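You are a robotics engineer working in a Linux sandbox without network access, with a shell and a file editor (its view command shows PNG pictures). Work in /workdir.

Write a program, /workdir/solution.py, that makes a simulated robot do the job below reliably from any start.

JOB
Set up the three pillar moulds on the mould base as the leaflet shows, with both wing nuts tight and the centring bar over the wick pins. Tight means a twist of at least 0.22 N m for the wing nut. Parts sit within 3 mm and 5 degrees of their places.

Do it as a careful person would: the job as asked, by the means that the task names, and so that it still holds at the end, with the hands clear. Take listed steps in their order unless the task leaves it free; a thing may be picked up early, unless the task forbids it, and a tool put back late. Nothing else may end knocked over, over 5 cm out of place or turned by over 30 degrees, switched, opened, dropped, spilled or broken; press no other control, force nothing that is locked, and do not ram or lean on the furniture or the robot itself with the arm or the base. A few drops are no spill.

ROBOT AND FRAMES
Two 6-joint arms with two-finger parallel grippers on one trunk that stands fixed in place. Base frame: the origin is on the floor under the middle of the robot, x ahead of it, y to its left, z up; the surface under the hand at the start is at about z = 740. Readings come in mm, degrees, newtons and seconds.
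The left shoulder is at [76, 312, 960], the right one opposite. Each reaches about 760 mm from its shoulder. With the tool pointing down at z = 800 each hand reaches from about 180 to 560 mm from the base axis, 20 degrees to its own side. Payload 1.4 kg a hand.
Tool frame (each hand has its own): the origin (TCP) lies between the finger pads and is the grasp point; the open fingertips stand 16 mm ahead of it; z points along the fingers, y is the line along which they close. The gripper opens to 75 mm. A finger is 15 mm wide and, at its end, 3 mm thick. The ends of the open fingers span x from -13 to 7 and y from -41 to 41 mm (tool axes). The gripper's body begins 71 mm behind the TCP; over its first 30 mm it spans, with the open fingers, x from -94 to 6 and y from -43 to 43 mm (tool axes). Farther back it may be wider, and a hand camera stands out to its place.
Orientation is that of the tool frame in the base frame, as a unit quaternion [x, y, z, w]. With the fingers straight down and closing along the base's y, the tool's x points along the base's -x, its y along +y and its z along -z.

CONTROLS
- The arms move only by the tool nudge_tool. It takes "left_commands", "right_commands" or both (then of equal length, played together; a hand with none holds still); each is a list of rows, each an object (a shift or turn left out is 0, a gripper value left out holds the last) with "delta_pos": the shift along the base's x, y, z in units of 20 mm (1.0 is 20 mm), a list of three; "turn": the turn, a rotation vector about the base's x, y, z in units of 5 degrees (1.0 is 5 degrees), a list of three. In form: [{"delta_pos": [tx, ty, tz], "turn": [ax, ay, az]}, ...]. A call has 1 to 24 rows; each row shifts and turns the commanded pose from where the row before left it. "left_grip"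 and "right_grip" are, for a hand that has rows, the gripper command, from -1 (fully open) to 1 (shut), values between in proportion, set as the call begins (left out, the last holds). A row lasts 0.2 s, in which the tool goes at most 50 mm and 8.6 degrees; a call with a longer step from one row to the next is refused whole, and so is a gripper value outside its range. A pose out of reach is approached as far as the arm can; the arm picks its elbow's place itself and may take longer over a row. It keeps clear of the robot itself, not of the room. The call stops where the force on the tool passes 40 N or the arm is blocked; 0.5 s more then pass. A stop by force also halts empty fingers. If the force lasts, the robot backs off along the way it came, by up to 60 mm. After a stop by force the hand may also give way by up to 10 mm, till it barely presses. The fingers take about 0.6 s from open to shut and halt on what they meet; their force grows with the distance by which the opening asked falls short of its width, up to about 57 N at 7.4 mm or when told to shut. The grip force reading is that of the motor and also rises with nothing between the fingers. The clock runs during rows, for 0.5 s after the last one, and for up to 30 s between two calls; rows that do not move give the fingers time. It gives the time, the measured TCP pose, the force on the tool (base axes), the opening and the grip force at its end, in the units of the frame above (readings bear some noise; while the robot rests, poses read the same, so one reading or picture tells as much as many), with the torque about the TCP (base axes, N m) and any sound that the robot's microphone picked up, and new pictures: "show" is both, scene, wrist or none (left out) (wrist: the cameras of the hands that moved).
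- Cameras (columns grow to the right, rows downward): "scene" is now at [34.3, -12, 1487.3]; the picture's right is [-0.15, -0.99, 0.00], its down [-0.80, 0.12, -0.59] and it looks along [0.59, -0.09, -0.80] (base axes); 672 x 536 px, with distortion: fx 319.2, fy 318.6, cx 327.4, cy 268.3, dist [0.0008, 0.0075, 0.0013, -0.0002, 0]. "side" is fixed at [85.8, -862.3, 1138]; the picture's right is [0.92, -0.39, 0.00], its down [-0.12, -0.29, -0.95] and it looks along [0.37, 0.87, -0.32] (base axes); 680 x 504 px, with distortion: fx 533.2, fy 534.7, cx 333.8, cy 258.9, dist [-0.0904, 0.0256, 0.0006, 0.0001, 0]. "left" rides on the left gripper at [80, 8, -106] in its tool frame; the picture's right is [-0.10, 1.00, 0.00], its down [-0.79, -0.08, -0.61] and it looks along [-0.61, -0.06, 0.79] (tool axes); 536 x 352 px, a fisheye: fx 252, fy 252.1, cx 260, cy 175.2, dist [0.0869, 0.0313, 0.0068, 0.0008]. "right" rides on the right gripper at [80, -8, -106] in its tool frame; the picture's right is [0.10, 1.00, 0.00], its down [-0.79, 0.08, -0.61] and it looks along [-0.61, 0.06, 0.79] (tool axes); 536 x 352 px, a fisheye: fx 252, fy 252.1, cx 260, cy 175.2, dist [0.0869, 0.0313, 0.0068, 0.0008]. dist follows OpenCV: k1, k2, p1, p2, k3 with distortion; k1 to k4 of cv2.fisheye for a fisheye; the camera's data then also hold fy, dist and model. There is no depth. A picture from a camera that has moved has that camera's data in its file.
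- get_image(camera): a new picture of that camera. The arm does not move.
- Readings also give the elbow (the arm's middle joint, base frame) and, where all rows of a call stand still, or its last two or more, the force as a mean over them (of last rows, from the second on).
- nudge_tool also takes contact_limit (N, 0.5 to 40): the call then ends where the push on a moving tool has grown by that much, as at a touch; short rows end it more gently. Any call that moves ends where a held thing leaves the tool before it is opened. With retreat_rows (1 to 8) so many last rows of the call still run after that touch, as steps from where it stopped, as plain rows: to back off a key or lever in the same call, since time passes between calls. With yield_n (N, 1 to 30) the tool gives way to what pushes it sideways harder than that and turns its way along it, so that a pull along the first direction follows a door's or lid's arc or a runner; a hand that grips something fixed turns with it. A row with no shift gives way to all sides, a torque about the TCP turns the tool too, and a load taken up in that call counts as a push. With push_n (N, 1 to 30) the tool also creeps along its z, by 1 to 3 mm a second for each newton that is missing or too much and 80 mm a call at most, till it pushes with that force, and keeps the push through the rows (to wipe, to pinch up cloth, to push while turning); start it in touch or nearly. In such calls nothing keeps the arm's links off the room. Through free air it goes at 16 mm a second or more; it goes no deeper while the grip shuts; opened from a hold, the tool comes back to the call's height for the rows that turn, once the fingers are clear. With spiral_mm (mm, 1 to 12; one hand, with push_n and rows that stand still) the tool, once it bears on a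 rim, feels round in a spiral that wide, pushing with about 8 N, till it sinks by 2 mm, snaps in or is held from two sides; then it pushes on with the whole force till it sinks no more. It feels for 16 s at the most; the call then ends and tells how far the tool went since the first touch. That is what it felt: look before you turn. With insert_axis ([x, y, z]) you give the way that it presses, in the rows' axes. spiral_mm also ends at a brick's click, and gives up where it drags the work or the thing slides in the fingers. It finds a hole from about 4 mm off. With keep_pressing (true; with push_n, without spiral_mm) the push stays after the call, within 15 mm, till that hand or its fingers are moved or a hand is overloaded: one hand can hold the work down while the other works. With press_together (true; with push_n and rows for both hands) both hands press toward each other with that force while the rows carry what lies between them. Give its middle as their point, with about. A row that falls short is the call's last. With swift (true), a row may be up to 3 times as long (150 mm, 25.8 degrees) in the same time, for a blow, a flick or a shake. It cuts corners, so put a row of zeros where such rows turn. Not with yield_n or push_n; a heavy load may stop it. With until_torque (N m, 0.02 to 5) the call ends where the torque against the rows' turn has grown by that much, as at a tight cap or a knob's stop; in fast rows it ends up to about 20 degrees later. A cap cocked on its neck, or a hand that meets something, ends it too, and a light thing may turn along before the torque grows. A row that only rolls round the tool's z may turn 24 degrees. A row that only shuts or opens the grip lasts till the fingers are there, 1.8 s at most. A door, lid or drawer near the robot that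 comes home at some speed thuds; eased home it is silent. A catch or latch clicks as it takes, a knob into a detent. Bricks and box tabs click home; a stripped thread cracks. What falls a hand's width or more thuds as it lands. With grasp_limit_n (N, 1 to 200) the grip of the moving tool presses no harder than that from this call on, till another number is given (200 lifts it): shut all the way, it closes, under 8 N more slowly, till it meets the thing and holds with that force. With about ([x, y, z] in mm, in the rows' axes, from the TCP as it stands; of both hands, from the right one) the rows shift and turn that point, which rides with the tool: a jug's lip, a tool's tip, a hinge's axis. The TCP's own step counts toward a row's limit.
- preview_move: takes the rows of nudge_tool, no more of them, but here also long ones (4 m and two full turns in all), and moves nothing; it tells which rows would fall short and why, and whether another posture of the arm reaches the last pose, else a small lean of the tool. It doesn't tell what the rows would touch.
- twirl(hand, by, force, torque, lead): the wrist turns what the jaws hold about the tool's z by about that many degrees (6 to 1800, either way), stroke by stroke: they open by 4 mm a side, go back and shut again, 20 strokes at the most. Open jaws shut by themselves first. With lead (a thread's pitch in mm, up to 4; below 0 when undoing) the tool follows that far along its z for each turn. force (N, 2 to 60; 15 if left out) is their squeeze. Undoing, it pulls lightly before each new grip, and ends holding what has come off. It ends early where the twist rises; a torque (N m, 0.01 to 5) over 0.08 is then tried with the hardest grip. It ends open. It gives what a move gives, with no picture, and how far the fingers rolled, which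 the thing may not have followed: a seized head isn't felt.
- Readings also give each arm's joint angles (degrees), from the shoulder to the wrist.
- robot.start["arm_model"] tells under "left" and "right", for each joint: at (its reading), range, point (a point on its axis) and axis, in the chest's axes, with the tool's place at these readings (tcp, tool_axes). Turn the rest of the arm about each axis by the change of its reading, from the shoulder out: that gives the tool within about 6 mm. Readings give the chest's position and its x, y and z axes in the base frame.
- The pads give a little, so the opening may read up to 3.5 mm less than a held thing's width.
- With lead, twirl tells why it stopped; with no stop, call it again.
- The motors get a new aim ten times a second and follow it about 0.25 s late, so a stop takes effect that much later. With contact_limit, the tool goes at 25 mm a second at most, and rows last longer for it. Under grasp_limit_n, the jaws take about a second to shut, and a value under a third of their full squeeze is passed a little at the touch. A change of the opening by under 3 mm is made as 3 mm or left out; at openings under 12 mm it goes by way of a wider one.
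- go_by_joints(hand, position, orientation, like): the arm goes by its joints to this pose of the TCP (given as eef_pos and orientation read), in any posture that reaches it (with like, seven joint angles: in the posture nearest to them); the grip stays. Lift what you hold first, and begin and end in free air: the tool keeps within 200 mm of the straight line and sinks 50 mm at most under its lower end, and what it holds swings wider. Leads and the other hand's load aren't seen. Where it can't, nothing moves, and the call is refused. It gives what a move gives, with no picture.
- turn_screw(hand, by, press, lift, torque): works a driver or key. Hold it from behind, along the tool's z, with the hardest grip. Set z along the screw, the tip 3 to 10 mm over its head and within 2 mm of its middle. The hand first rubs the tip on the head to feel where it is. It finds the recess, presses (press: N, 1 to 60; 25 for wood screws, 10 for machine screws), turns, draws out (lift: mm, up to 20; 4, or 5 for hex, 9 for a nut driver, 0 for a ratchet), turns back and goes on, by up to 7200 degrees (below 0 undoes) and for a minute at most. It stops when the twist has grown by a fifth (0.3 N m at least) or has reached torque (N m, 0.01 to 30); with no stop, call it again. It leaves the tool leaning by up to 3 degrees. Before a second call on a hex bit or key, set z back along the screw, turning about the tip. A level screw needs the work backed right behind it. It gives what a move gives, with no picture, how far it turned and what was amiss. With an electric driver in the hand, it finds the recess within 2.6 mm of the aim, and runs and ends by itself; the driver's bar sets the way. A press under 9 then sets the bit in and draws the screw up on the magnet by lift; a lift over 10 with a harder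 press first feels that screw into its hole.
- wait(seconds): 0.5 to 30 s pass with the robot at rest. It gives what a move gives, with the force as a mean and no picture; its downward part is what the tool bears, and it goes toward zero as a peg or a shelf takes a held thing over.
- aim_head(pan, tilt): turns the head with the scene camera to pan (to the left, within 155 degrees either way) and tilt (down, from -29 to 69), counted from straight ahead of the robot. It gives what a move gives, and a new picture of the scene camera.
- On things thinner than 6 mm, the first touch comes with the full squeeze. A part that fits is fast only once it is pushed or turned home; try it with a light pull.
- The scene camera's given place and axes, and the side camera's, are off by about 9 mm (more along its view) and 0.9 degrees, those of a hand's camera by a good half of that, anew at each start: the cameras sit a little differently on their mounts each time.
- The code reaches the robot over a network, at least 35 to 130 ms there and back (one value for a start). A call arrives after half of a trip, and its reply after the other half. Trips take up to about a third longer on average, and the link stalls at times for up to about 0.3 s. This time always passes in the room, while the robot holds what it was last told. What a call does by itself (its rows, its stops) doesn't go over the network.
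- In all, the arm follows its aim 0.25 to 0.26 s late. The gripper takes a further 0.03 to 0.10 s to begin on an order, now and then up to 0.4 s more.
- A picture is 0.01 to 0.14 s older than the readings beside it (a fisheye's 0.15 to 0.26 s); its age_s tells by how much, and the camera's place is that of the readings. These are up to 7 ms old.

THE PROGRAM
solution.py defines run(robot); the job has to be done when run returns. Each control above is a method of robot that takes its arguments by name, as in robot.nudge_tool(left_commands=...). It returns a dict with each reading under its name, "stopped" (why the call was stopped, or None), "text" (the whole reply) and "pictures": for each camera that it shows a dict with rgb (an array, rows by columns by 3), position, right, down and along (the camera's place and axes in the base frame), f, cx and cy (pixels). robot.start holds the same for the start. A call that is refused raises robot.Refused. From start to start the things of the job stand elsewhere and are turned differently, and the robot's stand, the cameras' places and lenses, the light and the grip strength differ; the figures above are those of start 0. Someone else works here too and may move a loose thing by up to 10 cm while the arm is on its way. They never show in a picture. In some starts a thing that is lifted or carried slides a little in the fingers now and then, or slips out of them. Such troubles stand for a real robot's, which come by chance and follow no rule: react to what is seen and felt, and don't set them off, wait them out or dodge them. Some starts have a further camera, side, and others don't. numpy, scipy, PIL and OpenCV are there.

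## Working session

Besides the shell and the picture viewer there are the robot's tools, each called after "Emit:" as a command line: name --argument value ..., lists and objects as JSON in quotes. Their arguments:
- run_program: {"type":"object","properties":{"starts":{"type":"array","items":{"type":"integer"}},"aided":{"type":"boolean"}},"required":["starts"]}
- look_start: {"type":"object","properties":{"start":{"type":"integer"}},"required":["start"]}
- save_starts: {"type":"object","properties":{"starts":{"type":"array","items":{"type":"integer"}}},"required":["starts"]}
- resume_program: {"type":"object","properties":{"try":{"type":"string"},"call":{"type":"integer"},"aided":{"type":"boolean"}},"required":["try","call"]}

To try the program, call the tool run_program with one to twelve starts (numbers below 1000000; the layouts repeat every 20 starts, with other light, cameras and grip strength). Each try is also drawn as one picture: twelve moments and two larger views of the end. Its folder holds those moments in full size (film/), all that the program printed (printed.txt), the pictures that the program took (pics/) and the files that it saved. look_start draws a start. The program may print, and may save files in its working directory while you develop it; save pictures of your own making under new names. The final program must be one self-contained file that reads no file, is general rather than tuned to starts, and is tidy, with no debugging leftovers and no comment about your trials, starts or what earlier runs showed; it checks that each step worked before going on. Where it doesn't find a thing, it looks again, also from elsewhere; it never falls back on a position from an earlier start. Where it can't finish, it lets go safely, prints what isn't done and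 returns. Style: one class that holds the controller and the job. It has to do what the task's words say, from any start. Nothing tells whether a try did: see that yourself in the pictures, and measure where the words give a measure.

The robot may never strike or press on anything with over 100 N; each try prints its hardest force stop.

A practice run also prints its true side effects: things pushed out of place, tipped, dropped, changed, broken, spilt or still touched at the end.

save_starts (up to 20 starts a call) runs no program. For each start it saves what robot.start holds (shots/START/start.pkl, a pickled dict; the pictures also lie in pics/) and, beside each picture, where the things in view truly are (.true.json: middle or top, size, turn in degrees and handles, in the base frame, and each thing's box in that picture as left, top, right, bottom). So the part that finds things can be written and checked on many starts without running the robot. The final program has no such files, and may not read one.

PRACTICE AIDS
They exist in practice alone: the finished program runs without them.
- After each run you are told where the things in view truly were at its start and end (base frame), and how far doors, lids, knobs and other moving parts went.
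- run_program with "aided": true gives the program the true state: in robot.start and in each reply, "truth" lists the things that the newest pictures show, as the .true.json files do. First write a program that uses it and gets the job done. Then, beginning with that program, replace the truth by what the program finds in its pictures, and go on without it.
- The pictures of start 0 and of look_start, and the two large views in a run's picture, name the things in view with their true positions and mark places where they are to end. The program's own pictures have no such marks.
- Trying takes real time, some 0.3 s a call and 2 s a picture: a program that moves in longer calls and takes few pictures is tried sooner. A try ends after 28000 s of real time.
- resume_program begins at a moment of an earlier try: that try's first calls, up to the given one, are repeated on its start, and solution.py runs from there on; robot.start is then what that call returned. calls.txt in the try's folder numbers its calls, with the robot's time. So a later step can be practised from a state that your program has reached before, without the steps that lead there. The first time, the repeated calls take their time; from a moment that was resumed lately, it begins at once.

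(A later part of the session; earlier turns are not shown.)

```bash
cd /workdir && cat src/kin.py src/shapes.py
```

```text
from vis import *
#--
JOINTS = [0, 1, 3, 4, 5, 6]
STIFFNESS = np.radians([80, 80, 80, 10, 10, 10]) * 1000
SAG = np.array([0, .03, .03, .3, .75, .5])


def spin(axis, degrees):
    """Rotation matrices about one axis for an array of angles."""
    K = np.cross(np.eye(3), axis)
    a = np.radians(degrees)[..., None, None]
    return np.eye(3) + np.sin(a) * K + (1 - np.cos(a)) * (K @ K)


def angle(axis, a, b):
    """The angle from a to b about the axis, in degrees."""
    return np.degrees(np.arctan2(np.cross(a, b) @ axis, (a * b).sum(-1) - (a @ axis) * (b @ axis)))


def wrap(degrees, period=360):
    return (degrees + period / 2) % period - period / 2


def reading(reply, side):
    return frame(reply[side + '_eef_pos'], Rotation.from_quat(reply[side + '_orientation']).as_matrix())


def make_arm(start, side):
    model = start['arm_model'][side]
    chest = frame(start['chest position'], np.array(start['chest axes']).T)
    arm = Bag(side=side, at=np.array(model['at'])[JOINTS], limits=np.array(model['range'])[JOINTS],
              points=put(chest, model['point'])[JOINTS], axes=unit(model['axis'])[JOINTS] @ chest[:3, :3].T,
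              home=chest @ frame(model['tcp'], Rotation.from_matrix(np.array(model['tool_axes']).T).as_matrix()))
    arm.wrist = arm.points[5] + arm.axes[5] * ((arm.points[4] - arm.points[5]) @ arm.axes[5])
    return arm


def links(arm, q):
    """How far each of the six links has moved from its place in the arm's model; q may be an array of postures."""
    q = np.asarray(q, float)
    out = np.zeros((6,) + q.shape[:-1] + (4, 4))
    out[..., 3, 3] = 1
    for i, (point, axis) in enumerate(zip(arm.points, arm.axes)):
        R = spin(axis, q[..., i] - arm.at[i])
        out[i, ..., :3, :3], out[i, ..., :3, 3] = R, point - R @ point
        if i:
            out[i] = out[i - 1] @ out[i]
    return out


def forward(arm, q):
    return links(arm, q)[5] @ arm.home


def inverse(arm, T):
    """The elbow-up joint angles for one or many tool poses; the elbow is straight where the arm is too short."""
    up, pitch, _, _, swing, roll = arm.axes
    foot, shoulder, elbow, forearm = arm.points[:4]

    def apply(R, v):
        return (R @ v[..., None])[..., 0]
    G = T @ inv(arm.home)
    wrist = G[..., :3, :3] @ arm.wrist + G[..., :3, 3] - foot
    outward = np.cross(up, pitch) * np.sign(np.cross(up, pitch) @ (arm.wrist - foot))
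    q1 = angle(up, outward, wrist)
    R = spin(up, -q1) @ G[..., :3, :3]
    lean = angle(pitch, roll, R @ roll)
    R = spin(pitch, -lean) @ R
    q5 = angle(swing, roll, R @ roll)
    q6 = angle(roll, swing, spin(swing, -q5) @ R @ swing)
    span = apply(spin(up, -q1), wrist) + foot - spin(pitch, lean) @ (arm.wrist - forearm) - shoulder
    upper, lower = elbow - shoulder, forearm - elbow
    a, b = np.linalg.norm(upper), np.linalg.norm(lower)
    cos = ((span * span).sum(-1) - a * a - b * b) / (2 * a * b)
    bend = angle(pitch, upper, lower)
    q3 = np.sign(bend) * np.degrees(np.arccos(np.clip(cos, -1, 1))) - bend
    q2 = angle(pitch, upper + spin(pitch, q3) @ lower, span)
    middle = arm.limits.mean(1)
    return middle + wrap(arm.at + np.stack([q1, q2, q3, lean - q2 - q3, q5, q6], -1) - middle)


def gravity(arm, q):
    """The torque (N m) of the arm's own weight at each joint."""
    L = links(arm, q)
    p = arm.points
    masses = [(1, .6, (p[1] + p[2]) / 2), (1, .7, p[2]), (2, .5, (p[2] + p[3]) / 2), (2, .4, p[3]), (3, .4, p[4]),
              (4, .4, p[5]), (5, .7, put(arm.home, [-35, 0, -85]))]
    torque = np.zeros(np.shape(q))
    for i in range(1, 6):
        lever = sum(kg * (L[k] @ [*at, 1] - L[i] @ [*p[i], 1]) for k, kg, at in masses if k >= i)[..., :3]
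        torque[..., i] = (np.cross(lever, -.0098 * Z) * (L[i][..., :3, :3] @ arm.axes[i])).sum(-1)
    return torque


def strain(arm, q, point, force):
    """How far the joints' aims must lie beyond the joints for the arm to push on a point with a force."""
    L = links(arm, q)
    levers = point - np.einsum('nij,nj->ni', L[:, :3], np.c_[arm.points, np.ones(6)])
    return (np.cross(levers, force) * np.einsum('nij,nj->ni', L[:, :3, :3], arm.axes)).sum(1) / STIFFNESS


def set_errors(arm, errors):
    """Take on the errors of the camera's mount, the joints' zeros, their sag and the arm's foot."""
    mount, arm.offset, sag, foot = errors
    arm.mount = arm.given @ frame(mount[:3], turn(mount[3:]))
    arm.sag = SAG + sag
    arm.foot = arm.stand = frame(arm.points[0] + foot[:3], turn(foot[3:] - .9 * Y)) @ frame(-arm.points[0])


def carried(arm, q, play=0):
    """Where the tool truly is at these joint readings."""
    return arm.foot @ forward(arm, q + play + arm.offset + arm.sag * gravity(arm, q))


def joints(arm, T):
    """The joint readings at which the tool truly is at these poses."""
    q = inverse(arm, inv(arm.foot) @ T)
    return q - arm.offset - arm.sag * gravity(arm, q)


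def between(A, B, step=30., degrees=6.):
    """Poses on the straight way from A to B, without A."""
    d = gap(B, A)
    n = int(max(np.linalg.norm(d[:3]) / step, np.linalg.norm(d[3:]) / degrees)) + 1
    return np.array([moved(A, d * (i + 1) / n) for i in range(n)])


def pointing(azimuth, tilt=0., roll=0.):
    """Tool axes that point down, leaning toward the azimuth by tilt and rolled about the tool's own z."""
    return spin(Z, azimuth) @ spin(Y, 180 - np.asarray(tilt, float)) @ spin(Z, roll)


def frames(p, R):
    """An array of poses from arrays of places and axes."""
    T = np.zeros(np.broadcast_shapes(np.shape(p)[:-1], np.shape(R)[:-2]) + (4, 4))
    T[..., :3, :3], T[..., :3, 3], T[..., 3, 3] = R, p, 1
    return T


def spread(*axes):
    """All combinations of the given values, one flat array for each axis."""
    return [a.ravel() for a in np.meshgrid(*(np.asarray(a, float) for a in axes), indexing='ij')]


def room(arm, q):
    """How many degrees the postures keep from the joints' limits and from a stretched elbow."""
    limits = arm.limits + [[0, 0], [0, 0], [26, -18], [0, 0], [15, -15], [0, 0]]
    return np.minimum(q - limits[:, 0], limits[:, 1] - q).min(-1)


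@lru_cache
def hand_balls(opening):
    """Balls (x, y, z, radius) in the tool frame that fill the hand, the more amply the farther from its tips."""
    balls = []
    for z in (14.5, 11, 7, 2, -4, -11, -19, -28, -38, -48):
        r = np.interp(z, [-48, -36, -11, 16], [12.5, 9, 3.8, 1.4])
        back = np.interp(z, [-45, -38, -24, 0, 16], [-97, -70, -42, -21, -7.6])
        for x in np.linspace(back + r, 6.5 - r, int((6.5 - back) / max(1.8 * r, 4)) + 1):
            balls += [(x, side * (opening / 2 + r), z, r) for side in (-1, 1)]
    balls += [(x, y, -60, 15) for x in (-82, -58, -33, -8) for y in (-32, -11, 11, 32)]
    balls += [(x, y, -84, 15) for x in (-82, -45, -8) for y in (-30, 0, 30)]
    balls += [(-44, 0, z, 32) for z in (-110, -140, -170)] + [(85, 0, -117, 26), (50, 0, -120, 14), (15, 0, -120, 16)]
    balls = np.array(balls, float)
    balls[:, 3] += .03 * (14.5 - balls[:, 2])
    return balls


def distance(thing, P):
    """Signed distance of points from a thing's blocks (middle, half sizes, whether round about z)."""
    Q = put(inv(thing.T), P)
    least = np.full(Q.shape[:-1], 1e3)
    for block in thing.blocks:
        d = abs(Q - block[:3])
        if block[6]:
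            d[..., 0], d[..., 1] = np.hypot(d[..., 0], d[..., 1]), -1e3
        d -= block[3:6]
        least = np.minimum(least, np.linalg.norm(np.maximum(d, 0), axis=-1) + np.minimum(d.max(-1), 0))
    return least
from kin import *
#--
TABLE, BOARD = 740., 749.
SIZES = {'large': (60, 28.5), 'medium': (0, 24.5), 'small': (-60, 20.5)}
POST, DECK, FLOOR, SHOULDER, STUD = 106., 20., 18.5, 101.8, 116.
SEAL_FLOOR, PIN_FOOT = 22.5, 5.
ROUND = frames(np.zeros(3), spin(Z, np.arange(0, 360, 15)))


def block(xs, ys, zs):
    return [np.mean(xs), np.mean(ys), np.mean(zs), np.ptp(xs) / 2, np.ptp(ys) / 2, np.ptp(zs) / 2, 0]


def drum(r, z0, z1, x=0.):
    return [x, 0, (z0 + z1) / 2, r, r, (z1 - z0) / 2, 1]


def make_thing(kind, shape, blocks, **more):
    return Bag(**{'kind': kind, 'name': kind, 'shape': shape, 'blocks': np.array(blocks, float), 'T': None,
                  'seat': None, 'push': 4, 'shake': 3, 'leans': [0], 'give': [1.2, .3, 1.2, .7, 1.5, .7], **more})


def grasp(at, tilt, width, yaw=0., pad=(-2, 0, 5), cost=0.):
    """A way to hold a part: the pads' point lies at a point of the part, the tool leans about its closing line."""
    R = pointing(yaw, tilt)
    return Bag(T=frame(at - R @ pad, R), pad=np.array(pad, float), width=width, touch=False, cost=cost + ((tilt - 8) / 25) ** 2)


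def tip_grasp(at, tilt, width, yaw=0., cost=0., middle=False):
    """A grasp with the very tips, whose lowest corner comes down to the point's height."""
    x = np.interp(tilt, [-40, 0, 40], [-7, -2.5, 3] if middle else [-6.5, -1, 5.5])
    lift = max((6.5 - x) * np.sin(np.radians(tilt)), (-7.6 - x) * np.sin(np.radians(tilt)))
    return grasp(at + Z * lift, tilt, width, yaw, (x, 0, 16), cost)


def corners(part):
    return np.concatenate([s.points for s in part.shape if s.sign > 0])


def resting(part, lean):
    """The pose of a part that rests on the origin, leaning by so much about its x."""
    T = frame(R=turn(X * lean))
    points = put(T, corners(part))
    return frame(-np.r_[(points.min(0) + points.max(0))[:2] / 2, points[:, 2].min()]) @ T


def make_base():
    shape = [box((-120, 120), (-41.8, 41.8), (0, DECK))]
    blocks = [block((-120, 120), (-42, 42), (0, DECK))]
    for x, r in SIZES.values():
        shape += [rod(r + 1.1, 16.75, DECK, x, sign=-1, style=None), rod(r + 1.1, 18.74, 18.75, x, sign=0, style='line'),
                  rod(2.3, 6, 16.75, x, sign=-1, style='top')]
    for x in (-POST, POST):
        shape += [rod(8.75, DECK, SHOULDER, x), rod(3.8, SHOULDER, 113.5, x)]
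        blocks += [drum(9, DECK, SHOULDER, x), drum(4, SHOULDER, STUD, x)]
    return make_thing('base', shape, blocks)


def make_board(name, *ledges):
    sides = [((-130, 130), (-110, 110), (0, 9)), *ledges]
    return make_thing('board', [box(*s, pitch=6) for s in sides], [block(*s) for s in sides], name=name)


def make_seal(size):
    x, r = SIZES[size]
    shape = [rod(r, 0, 13, tint='red'), rod(2.4, 0, 4, sign=-1, style=None), rod(r - 3.2, 4, 13, sign=-1, style=None)]
    grasps = [tip_grasp(np.array([0, side * (r - 1.6), 6.]), tilt, 3, middle=True) for side in (-1, 1) for tilt in (-24, -12, 0, 12, 24, 36, 46)]
    return make_thing('seal', shape, [drum(r, 0, 13)], name=size + ' seal', home=frame([x, 0, FLOOR]), same=ROUND,
                      grasps=grasps, rise=7, mouth=1.5, force=20, give=[2.5, .4, 1.2, 2, 2, .5])


def make_pin(size):
    shape = [rod(2, 0, 126)]
    grasps = [grasp(Z * z, tilt, 4, cost=(z - 70) / 8) for tilt in range(6, 67, 10) for z in (70, 85, 100)]
    return make_thing('pin', shape, [drum(2, 0, 126)], name=size + ' wick pin', home=frame([SIZES[size][0], 0, PIN_FOOT]),
                      same=ROUND, grasps=grasps, rise=31, mouth=17.5, force=200, push=22)


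def make_tube(size):
    x, r = SIZES[size]
    shape = [rod(r - 4, 0, 80, style='limb'), rod(r - 5.5, 0, 80, sign=-1)]
    same = np.r_[ROUND, ROUND @ frame(Z * 80, turn(X * 180))]
    return make_thing('tube', shape, [drum(r - 4, 0, 77)], name=size + ' tube', home=frame([x, 0, SEAL_FLOOR]), same=same,
                      grasps=[grasp(Z * 67, tilt, 2 * r - 8) for tilt in range(-48, 85, 12)], rise=122, mouth=9, force=15, shake=5, leans=[0, 90])


def make_plate():
    shape = [box((-118, 118), (-28, 28), (0, 6), tint='blue')]
    shape += [rod(r - 6.5, 0, 6, x, sign=-1, tint='blue') for x, r in SIZES.values()]
    shape += [rod(4.5, 0, 6, x, sign=-1, tint='blue') for x in (-POST, POST)]
    grasps = [tip_grasp(np.array([x, 0, -4.]), tilt, 56, yaw, cost=12 + (x / 25) ** 2)
              for x in (-25, 0, 25) for tilt in (-15, 0, 15, 30) for yaw in (0, 180)]
    grasps += [tip_grasp(np.array([27.85, 0, 0]), tilt, 23, yaw, middle=True) for tilt in (-12, 0, 12, 24) for yaw in (90, 270)]
    return make_thing('plate', shape, [block((-118, 118), (-28, 28), (0, 6))], name='clamp plate',
                      home=frame(Z * SHOULDER), same=np.eye(4)[None], grasps=grasps, rise=42, mouth=14, force=40, shake=5)


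def make_bar():
    shape = [box((-76, 76), (-8, 8), (0, 12), pitch=2)]
    for x, _ in SIZES.values():
        shape += [rod(2.4, 9.4, 12, x, r1=4.5, sign=-1, style='top'), rod(2.4, 0, 9.4, x, sign=-1, style=None)]
    grasps = [tip_grasp(np.array([x, 0, 2.5]), tilt, 16, cost=(x / 40) ** 2) for x in (-30, 0, 30) for tilt in (-15, 0, 15, 30, 42)]
    return make_thing('bar', shape, [block((-76, 76), (-8, 8), (0, 12))], name='centring bar',
                      home=frame(Z * (SHOULDER + 6)), same=ROUND[::12], grasps=grasps, rise=36, mouth=29, force=20)


def make_nut(x):
    wing = [(7.5, 0), (14.8, 5.1), (19.7, 12), (19.1, 18.8), (13, 20), (8, 17.5), (5.4, 9.6)]
    shape = [solid(np.r_[ring(7.5, 0, n=24), ring(6.1, 10, n=24)], tint='brass', pitch=1.5)]
    shape += [solid([(side * a, y, z) for a, z in wing for y in (-1.4, 1.4)], tint='brass', pitch=1.5) for side in (-1, 1)]
    grasps = [tip_grasp(Z * 7., tilt, 39, 90) for tilt in (-12, 0, 15, 27, 38, 48)]
    for side in (-1, 1):
        rest = frame(R=turn(X * 116 * side)) 
        for tilt in (-35, -30, -15, 0, 15, 30, 42, 47):
            g = tip_grasp(put(rest, Z * 15) - 3 * Z, tilt, 39, 90)
            g.T, g.touch, g.cost = inv(rest) @ g.T, True, g.cost / 3
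            grasps.append(g)
    return make_thing('nut', shape, [drum(7.5, 0, 10), block((-19.7, 19.7), (-1.5, 1.5), (3, 20))],
                      name='wing nut', home=frame([x, 0, STUD]), same=ROUND[::12], grasps=grasps, rise=12, mouth=2, force=25, leans=[0, 116])
```

```bash
cd /workdir && cat src/ctl.py
```

```text
from shapes import *
#--
ERROR_SPREAD = np.array([[5, 5, 12, .8, .8, .8], [.7, .7, .7, 2.5, 2, 2.5], [.1, .04, .04, .25, .3, .3], [8, 8, 3, .5, .4, .1]])
PLAY = np.array([.1, 0, 0, 0, 0, .07])
FRICTION = np.array([.11, .3, .18, .22, .22, .19])
FOLDED = [-28, 123, 82, 90]
BACK = 45.
FINGER = np.array([(6.5, 17.5, -36), (6.5, 7.05, -11), (6.5, 2.2, 16), (6.5, 0, 16), (-7.6, 0, 16), (-20.8, 0, 0), (-34.7, 0, -24)])


class Setback(Exception):
    """A step has not worked."""


class Moulds:
    def __init__(self, robot):
        self.robot, self.now = robot, robot.start
        self.arms = self.left, self.right = [make_arm(robot.start, side) for side in ('left', 'right')]
        for arm in self.arms:
            arm.view = make_view(robot.start['pictures'][arm.side])
            arm.given = inv(reading(self.now, arm.side)) @ arm.view.T
            arm.q = np.array(self.now[arm.side + '_joint angles'])[JOINTS]
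            arm.play, arm.lead = np.zeros((2, 6))
            arm.opening, arm.held, arm.sights, arm.marks = 75., None, [], []
            set_errors(arm, np.zeros((4, 6)))
        self.errors = np.zeros(60)
        self.base, self.plate, self.bar = make_base(), make_plate(), make_bar()
        self.boards = [make_board('seal board', ((80, 106), (-95, 95), (9, 31))),
                       make_board('clamp board', *[((x - 3.8, x + 3.8), (-106, 2), (9, 18)) for x in (-60.4, 60.4)])]
        self.seals, self.pins, self.tubes = ([make(size) for size in SIZES] for make in (make_seal, make_pin, make_tube))
        self.nuts = [make_nut(x) for x in (-POST, POST)]
        self.parts = [*self.seals, *self.pins, *self.tubes, self.plate, *self.nuts, self.bar]
        self.landmarks = [self.base, *self.boards]
        self.things = self.landmarks + self.parts

    # Moving

    def call(self, name, **arguments):
        self.now = getattr(self.robot, name)(**arguments)
        for arm in self.arms:
            q = np.array(self.now[arm.side + '_joint angles'])[JOINTS]
            arm.q, arm.play = q, np.clip(arm.play + arm.q - q, -PLAY, PLAY)
        return self.now['stopped'] or ('out of reach' if 'out of reach' in self.now['text'] else None)

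    def pose(self, arm):
        """Where the tool truly is."""
        return carried(arm, arm.q, arm.play) @ inv(forward(arm, arm.q)) @ reading(self.now, arm.side)

    def steer(self, arm, postures, rest=2, **options):
        """Move the arm's aim through the postures; gives why it was stopped, if it was."""
        aims = [forward(arm, joints(arm, self.pose(arm)) + arm.lead)]
        for q in postures:
            aims += list(between(aims[-1], forward(arm, q), 49, 8.5))
        steps = [gap(B, A) for A, B in zip(aims, aims[1:])] + [np.zeros(6)] * rest
        arm.lead = np.zeros(6)
        for first in range(0, len(steps), 24):
            rows = [{'delta_pos': (d[:3] / 20).tolist(), 'turn': (d[3:] / 5).tolist()} for d in steps[first:first + 24]]
            stopped = self.call('nudge_tool', **{arm.side + '_commands': rows}, **options)
            if arm.held and self.now[arm.side + '_opening'] < arm.held.width - 3:
                raise Setback('it slipped out of the fingers')
            if stopped:
                return stopped
        arm.lead = postures[-1] - joints(arm, self.pose(arm))

    def follow(self, arm, path, rest=2, touch=False, **options):
        """Lead the tool from where it is through the poses, allowing for the lag that friction gives each joint."""
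        q = joints(arm, np.r_[[self.pose(arm)], path])
        lags = [np.clip(arm.lead, -FRICTION, FRICTION)]
        for step in np.diff(q, axis=0):
            lags.append(np.clip(lags[-1] + 3 * step, -FRICTION, FRICTION))
        stopped = self.steer(arm, (q + lags - lags[0] + arm.lead)[1:], rest, **options)
        if not touch:
            arm.lead = np.clip(arm.lead, -FRICTION, FRICTION)
        return stopped

    def bear(self, arm, T, point, force, shake=0., drift=0.):
        """Aim at a pose so that the arm pushes there with a force, circling sideways so that nothing jams."""
        q = joints(arm, T)
        start, end = joints(arm, self.pose(arm)) + arm.lead, q + drift + strain(arm, q, put(T, point), force)
        way = np.array([(start + end) / 2, end])
        if shake:
            radius = np.array([.5, 1, 1, 1, 1, 1, 1, .8, .6, .3, 0])[:, None] * shake
            a = np.radians(np.arange(len(radius)) * 60)
            circle = joints(arm, frames(T[:3, 3] + radius * np.c_[np.cos(a), np.sin(a), 0 * a], T[:3, :3])) - q
            way = np.r_[way[:1], end + circle]
        return self.steer(arm, way, 1)

    def relax(self, arm):
        """Take the load off the arm where it stands."""
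        self.bear(arm, self.pose(arm), np.zeros(3), np.zeros(3))

    def line(self, arm, T, step=8., **options):
        return self.follow(arm, between(self.pose(arm), T, step, step / 2), **options)

    def settle(self, arm, T, within=1., tries=4, point=(0, 0, 0)):
        """Go to a pose near by, and make up for the joints' softness till the tool's point is there."""
        for _ in range(tries):
            at = self.pose(arm)
            if np.linalg.norm((put(T, point) - put(at, point)) * [1, 1, .5]) < within and np.linalg.norm(gap(T, at)[3:]) < 1:
                break
            self.line(arm, T)

    def grip(self, arm, opening, force=200):
        arm.opening = float(round(opening))
        self.call('nudge_tool', **{arm.side + '_commands': [{}], arm.side + '_grip': 1 - arm.opening / 37.5}, grasp_limit_n=force)
        return self.now[arm.side + '_opening']

    def clearance(self, arm, poses, opening=None, skip=None, touch=False):
        """The least distance of the hand, and of what it holds, from the things around, for each pose."""
        balls = hand_balls(arm.opening if opening is None else opening)
        if touch:
            balls = balls - np.outer(np.interp(balls[:, 2], [-15, 5], [0, 4]), [0, 0, 0, 1])
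        if arm.held:
            skip = arm.held.part
            edges = put(arm.held.T, np.concatenate([s.edges[::5, :3] for s in skip.shape if s.sign > 0]))
            balls = np.r_[balls, np.insert(edges[::1 + len(edges) // 150], 3, 1, axis=1)]
        P = np.einsum('nij,mj->nmi', poses[:, :3, :3], balls[:, :3]) + poses[:, None, :3, 3]
        motor = [[*(arm.wrist + (arm.points[4] - arm.wrist) * k), 1] for k in (1, 1.7)]
        P = np.concatenate([P, (links(arm, inverse(arm, poses))[3] @ np.transpose(motor))[:, :3].swapaxes(1, 2)], 1)
        radius = np.r_[balls[:, 3], 40, 40]
        return self.least_gap(P, radius, skip)

    def least_gap(self, P, radius, skip):
        """The least distance from the things for each row of balls."""
        least = (P[..., 2] - TABLE - radius).min(1)
        middle = P.mean(1)
        size = np.linalg.norm(P - middle[:, None], axis=2).max(1)
        for thing in self.things:
            if thing.T is not None and thing is not skip:
                near = distance(thing, middle) < size + np.minimum(least, 60) + np.max(radius)
                if near.any():
                    least[near] = np.minimum(least[near], (distance(thing, P[near]) - radius).min(1))
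        return least

    def raised(self, arm, T, rise):
        """The posture with the tool that much higher, drawn toward the shoulder as far as its reach needs."""
        inward = unit((arm.points[0] - T[:3, 3]) * [1, 1, 0])
        q = joints(arm, frames(T[:3, 3] + Z * rise + np.outer(np.arange(0, 200, 10), inward), T[:3, :3]))
        fine = np.flatnonzero(room(arm, q) > min(2, room(arm, joints(arm, T)) - .1))
        return q[fine[0]] if len(fine) else joints(arm, T)

    def travel(self, arm, T, margin=20.):
        """Go to a pose by the lowest way that keeps clear of the things."""
        best, ends = None, (self.pose(arm), T)
        for height in (0, 830, 870, 910, 950, 990, 1030, 1070):
            stations = [joints(arm, ends[0]), *(self.raised(arm, E, max(0, height - E[2, 3])) for E in ends), joints(arm, T)]
            q = np.concatenate([np.linspace(a, b, 41) for a, b in zip(stations, stations[1:])])
            path = carried(arm, q)
            effort = np.maximum(np.linalg.norm(np.diff(path[:, :3, 3], axis=0), axis=1) / 38,
                                np.linalg.norm(turn_of(path[1:, :3, :3] @ path[:-1, :3, :3].swapaxes(1, 2)), axis=1) / 7)
            effort = np.r_[0, effort.cumsum()] + 1e-9 * np.arange(len(q))

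            def sampled(n):
                return carried(arm, np.transpose([np.interp(np.linspace(0, effort[-1], n), effort, j) for j in q.T]))
            path = sampled(int(effort[-1] * 3) + 3)
            free = self.clearance(arm, path)
            away = np.linalg.norm(path[:, None, :3, 3] - path[[0, -1], :3, 3], axis=2) * .3
            spare = (free - np.minimum(margin, (free[[0, -1]] + away - 1).min(1))).min()
            if best is None or spare > best[0]:
                best = spare, sampled(int(effort[-1]) + 2)[1:]
            if spare >= 0:
                break
        return self.follow(arm, best[1], rest=3)

    def park(self, arm):
        self.travel(arm, carried(arm, np.array([0 if arm is self.left else -60, *FOLDED, 0.])))

    def fold(self, arm):
        """Draw the hand in toward its shoulder, so that it swings clear of the furniture at the side."""
        self.follow(arm, carried(arm, np.linspace(arm.q, [arm.q[0], *FOLDED, arm.q[5]], 7)[1:]), rest=0)

    # Seeing

    def around(self, thing):
        """The shapes and poses of the things that may hide a part of this one."""
        return [(t.shape, t.T) for t in self.things
                if t is not thing and t.T is not None and t.shape and distance(t, thing.T[None, :3, 3])[0] < 150]

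    def refit(self, thing, views, reach, doubt, slack=.01):
        others = self.around(thing)
        T = slide(views[-1], thing.shape, thing.T, reach, others)
        return fit(views, thing.shape, T, doubt, others, prior=thing.T, slack=slack)

    def blind(self, arm):
        """The part of the hand's picture that the hand itself may fill."""
        hand = np.zeros(arm.view.size[::-1], np.uint8)
        finger = np.r_[FINGER, [(-70, 0, -40), (6.5, 0, -71), (6.5, 32, -60)]] + Y * self.now[arm.side + '_opening'] / 2
        body = [(x, y, z) for x in (-94, 10) for y in (-75, 0, 75) for z in (-58, -110)]
        for points in (finger, finger * [1, -1, 1], body):
            cv2.fillConvexPoly(hand, cv2.convexHull(lens(arm.view, put(inv(arm.mount), points)).astype(np.int32)), 1)
        return cv2.dilate(hand, np.ones((9, 9)))

    def snap(self, arm):
        v = make_view(self.robot.get_image(camera=arm.side)['pictures'][arm.side])
        v.T = self.pose(arm) @ arm.mount
        v.free = 1 - cv2.dilate(cv2.morphologyEx(self.blind(arm) & v.dark, cv2.MORPH_OPEN, np.ones((3, 3))), np.ones((7, 7)))
        return v

    def look(self, arm, at):
        """A picture of a place; the base or the board next to it shows where the hand is, better than the joints do."""
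        arm.foot = arm.stand
        v = self.snap(arm)
        mark = min(self.landmarks, key=lambda t: distance(t, at[None])[0])
        found = self.refit(mark, [v], 9, [2, 2, 2, .4, .4, .4])
        v.anchored = found.score > .45
        if v.anchored:
            arm.foot = mark.T @ inv(found.T) @ arm.foot
        v.T = self.pose(arm) @ arm.mount
        return v

    def vantages(self, arm, target, ranges, margin):
        """Tool poses that look at a point, the most upright first."""
        azimuth = angle(Z, X, target - arm.points[0])
        side, tilt, roll, stand = spread((-75, -50, -25, 0, 25, 50, 75), (0, 15, 30, 45, 60), range(-135, 136, 45), ranges)
        R = pointing(azimuth + side, tilt, roll)
        poses = frames(target - R[:, :, 2] * stand[:, None], R)[np.argsort(tilt + abs(roll) + abs(side), kind='stable')]
        poses = poses[(room(arm, joints(arm, poses)) > 6) & (poses[:, :3, :3] @ arm.mount[:3, 3] @ Z > 20)]
        return poses[self.clearance(arm, poses) > margin]

    def outlooks(self, arm, middle, count):
        """High tool poses that together show all the table around a point from several sides."""
        poses = np.concatenate([self.vantages(arm, middle + 90 * d, (230, 290), 40) for d in ring(1, 0, n=4)])
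        eyes = poses @ arm.mount
        x, y = spread(*[np.arange(-240, 241, 40)] * 2)
        ground = np.c_[x, y, 0 * x] + middle
        C = np.einsum('nmi,nij->nmj', ground - eyes[:, None, :3, 3], eyes[:, :3, :3])
        worth = sample(np.pad(1 - self.blind(arm)[1:-1, 1:-1], 1), lens(arm.view, C)) * np.minimum(
            350 * (eyes[:, 2, 3:] - TABLE) / (C * C).sum(2), 1)
        need, chosen = np.exp(-(x * x + y * y) / 300 ** 2), []
        for _ in range(count):
            chosen.append((worth @ need).argmax())
            need *= 1 - .6 * worth[chosen[-1]]
            worth *= np.minimum(np.linalg.norm(eyes[:, :3, 3] - eyes[chosen[-1], :3, 3], axis=1, keepdims=True) / 120, 1)
        return poses[sorted(chosen, key=lambda i: joints(arm, poses[i])[5])]

    def adjust(self, guesses):
        """Fit the arms' errors and the landmarks' places to all sights of them and of the fingers."""
        def misses(x):
            places = x[48:].reshape(3, 4)
            for mark, guess, d in zip(self.landmarks, guesses, places):
                mark.T = moved(guess, np.r_[d[:3], 0, 0, d[3]])
            out = [(places / [20, 20, .3, 5]).ravel()]
            for arm, errors in zip(self.arms, x[:48].reshape(2, 4, 6)):
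                set_errors(arm, errors)
                out.append((errors / ERROR_SPREAD).ravel())
                if arm.sights:
                    tools = carried(arm, np.array([s.q for s in arm.sights]), np.array([s.play for s in arm.sights]))
                    out += [s.weight @ gap(T @ s.rest @ arm.mount @ s.T, s.mark.T) for s, T in zip(arm.sights, tools)]
                out += [((lens(m.view, put(inv(arm.mount), m.P)) - m.uv) * m.normal).sum(1) * m.weight for m in arm.marks]
            return np.concatenate(out)
        self.errors = least_squares(misses, self.errors, loss='soft_l1', f_scale=2, max_nfev=6).x
        return misses(self.errors)

    def sight(self, arm, v, mark, reach):
        T = slide(v, mark.shape, mark.T, reach, turns=(-4, 0, 4), scales=(.93, .97, 1.02))
        found = fit([v], mark.shape, T, [20] * 3 + [5] * 3, reaches=(6, 5, 3, 2, 2))
        if found.score > .5 and found.seen > 500:
            doubt = 4 * np.linalg.inv(found.info) + np.diag([.4, .4, .4, .12, .12, .15]) ** 2
            arm.sights.append(Bag(q=arm.q, play=arm.play, rest=inv(forward(arm, arm.q)) @ reading(self.now, arm.side), mark=mark,
                                  T=inv(v.T) @ found.T, weight=np.linalg.cholesky(np.linalg.inv(doubt)).T))

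    def mark_fingers(self, arm, v, opening, reach):
        """Where the view shows the edges of the fingers."""
        corners = FINGER + Y * (opening / 2 + .5)
        P, along = np.concatenate([
            [np.linspace(a, b, 2 * n + 1)[1::2], np.tile(unit(b - a), (n, 1))]
            for i, n in ((0, 14), (1, 10), (2, 3), (4, 9), (5, 10)) for a, b in (corners[i:i + 2], corners[i:i + 2] * [1, -1, 1])], 1)
        uv = lens(v, put(inv(arm.mount), P))
        normal = unit((lens(v, put(inv(arm.mount), P + along / 10)) - uv)[:, ::-1] * [1, -1])
        offset, weight = match(v, Bag(uv=uv, normal=normal, line=np.zeros(len(P), bool), tint=None), reach)
        return Bag(view=v, P=P, uv=uv + normal * offset[:, None], normal=normal, weight=weight * 2 / reach)

    def calibrate(self):
        """Look at the base and the boards from many postures, and learn how the arms and cameras truly sit."""
        guesses = [mark.T for mark in self.landmarks]
        for arm, board in zip(self.arms, self.boards):
            views = []
            far = np.linalg.norm(self.base.T[:2, 3] - arm.points[0, :2]) > 600
            poses = self.vantages(arm, self.base.T[:3, 3] + 40 * Z, (130, 170, 220) if far else (100, 130, 170), 40)
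            q = joints(arm, poses) * [2, .5, .5, 1, 1.5, .6]
            chosen = [0]
            while len(chosen) < min(10, len(q)):
                chosen.append(np.linalg.norm(q[:, None] - q[chosen], axis=2).min(1).argmax())
            near = poses[[0] + sorted(chosen[1:], key=lambda i: q[i, 5])]
            for mark, tour in (self.base, near), (board, self.outlooks(arm, board.T[:3, 3], 5)):
                for T in tour:
                    self.travel(arm, T, 35)
                    views.append(self.snap(arm))
                    self.sight(arm, views[-1], mark, 45 if sum(s.mark is mark for s in arm.sights) < 2 else 15)
                    self.adjust(guesses)
            fingers = make_view({**self.robot.start['pictures'][arm.side],
                                 'rgb': np.percentile([v.rgb for v in views], 75, axis=0).astype(np.uint8)})
            for reach in (10, 6, 4, 2, 2):
                arm.marks = [self.mark_fingers(arm, fingers, 75, reach)]
                self.adjust(guesses)
            self.park(arm)
```

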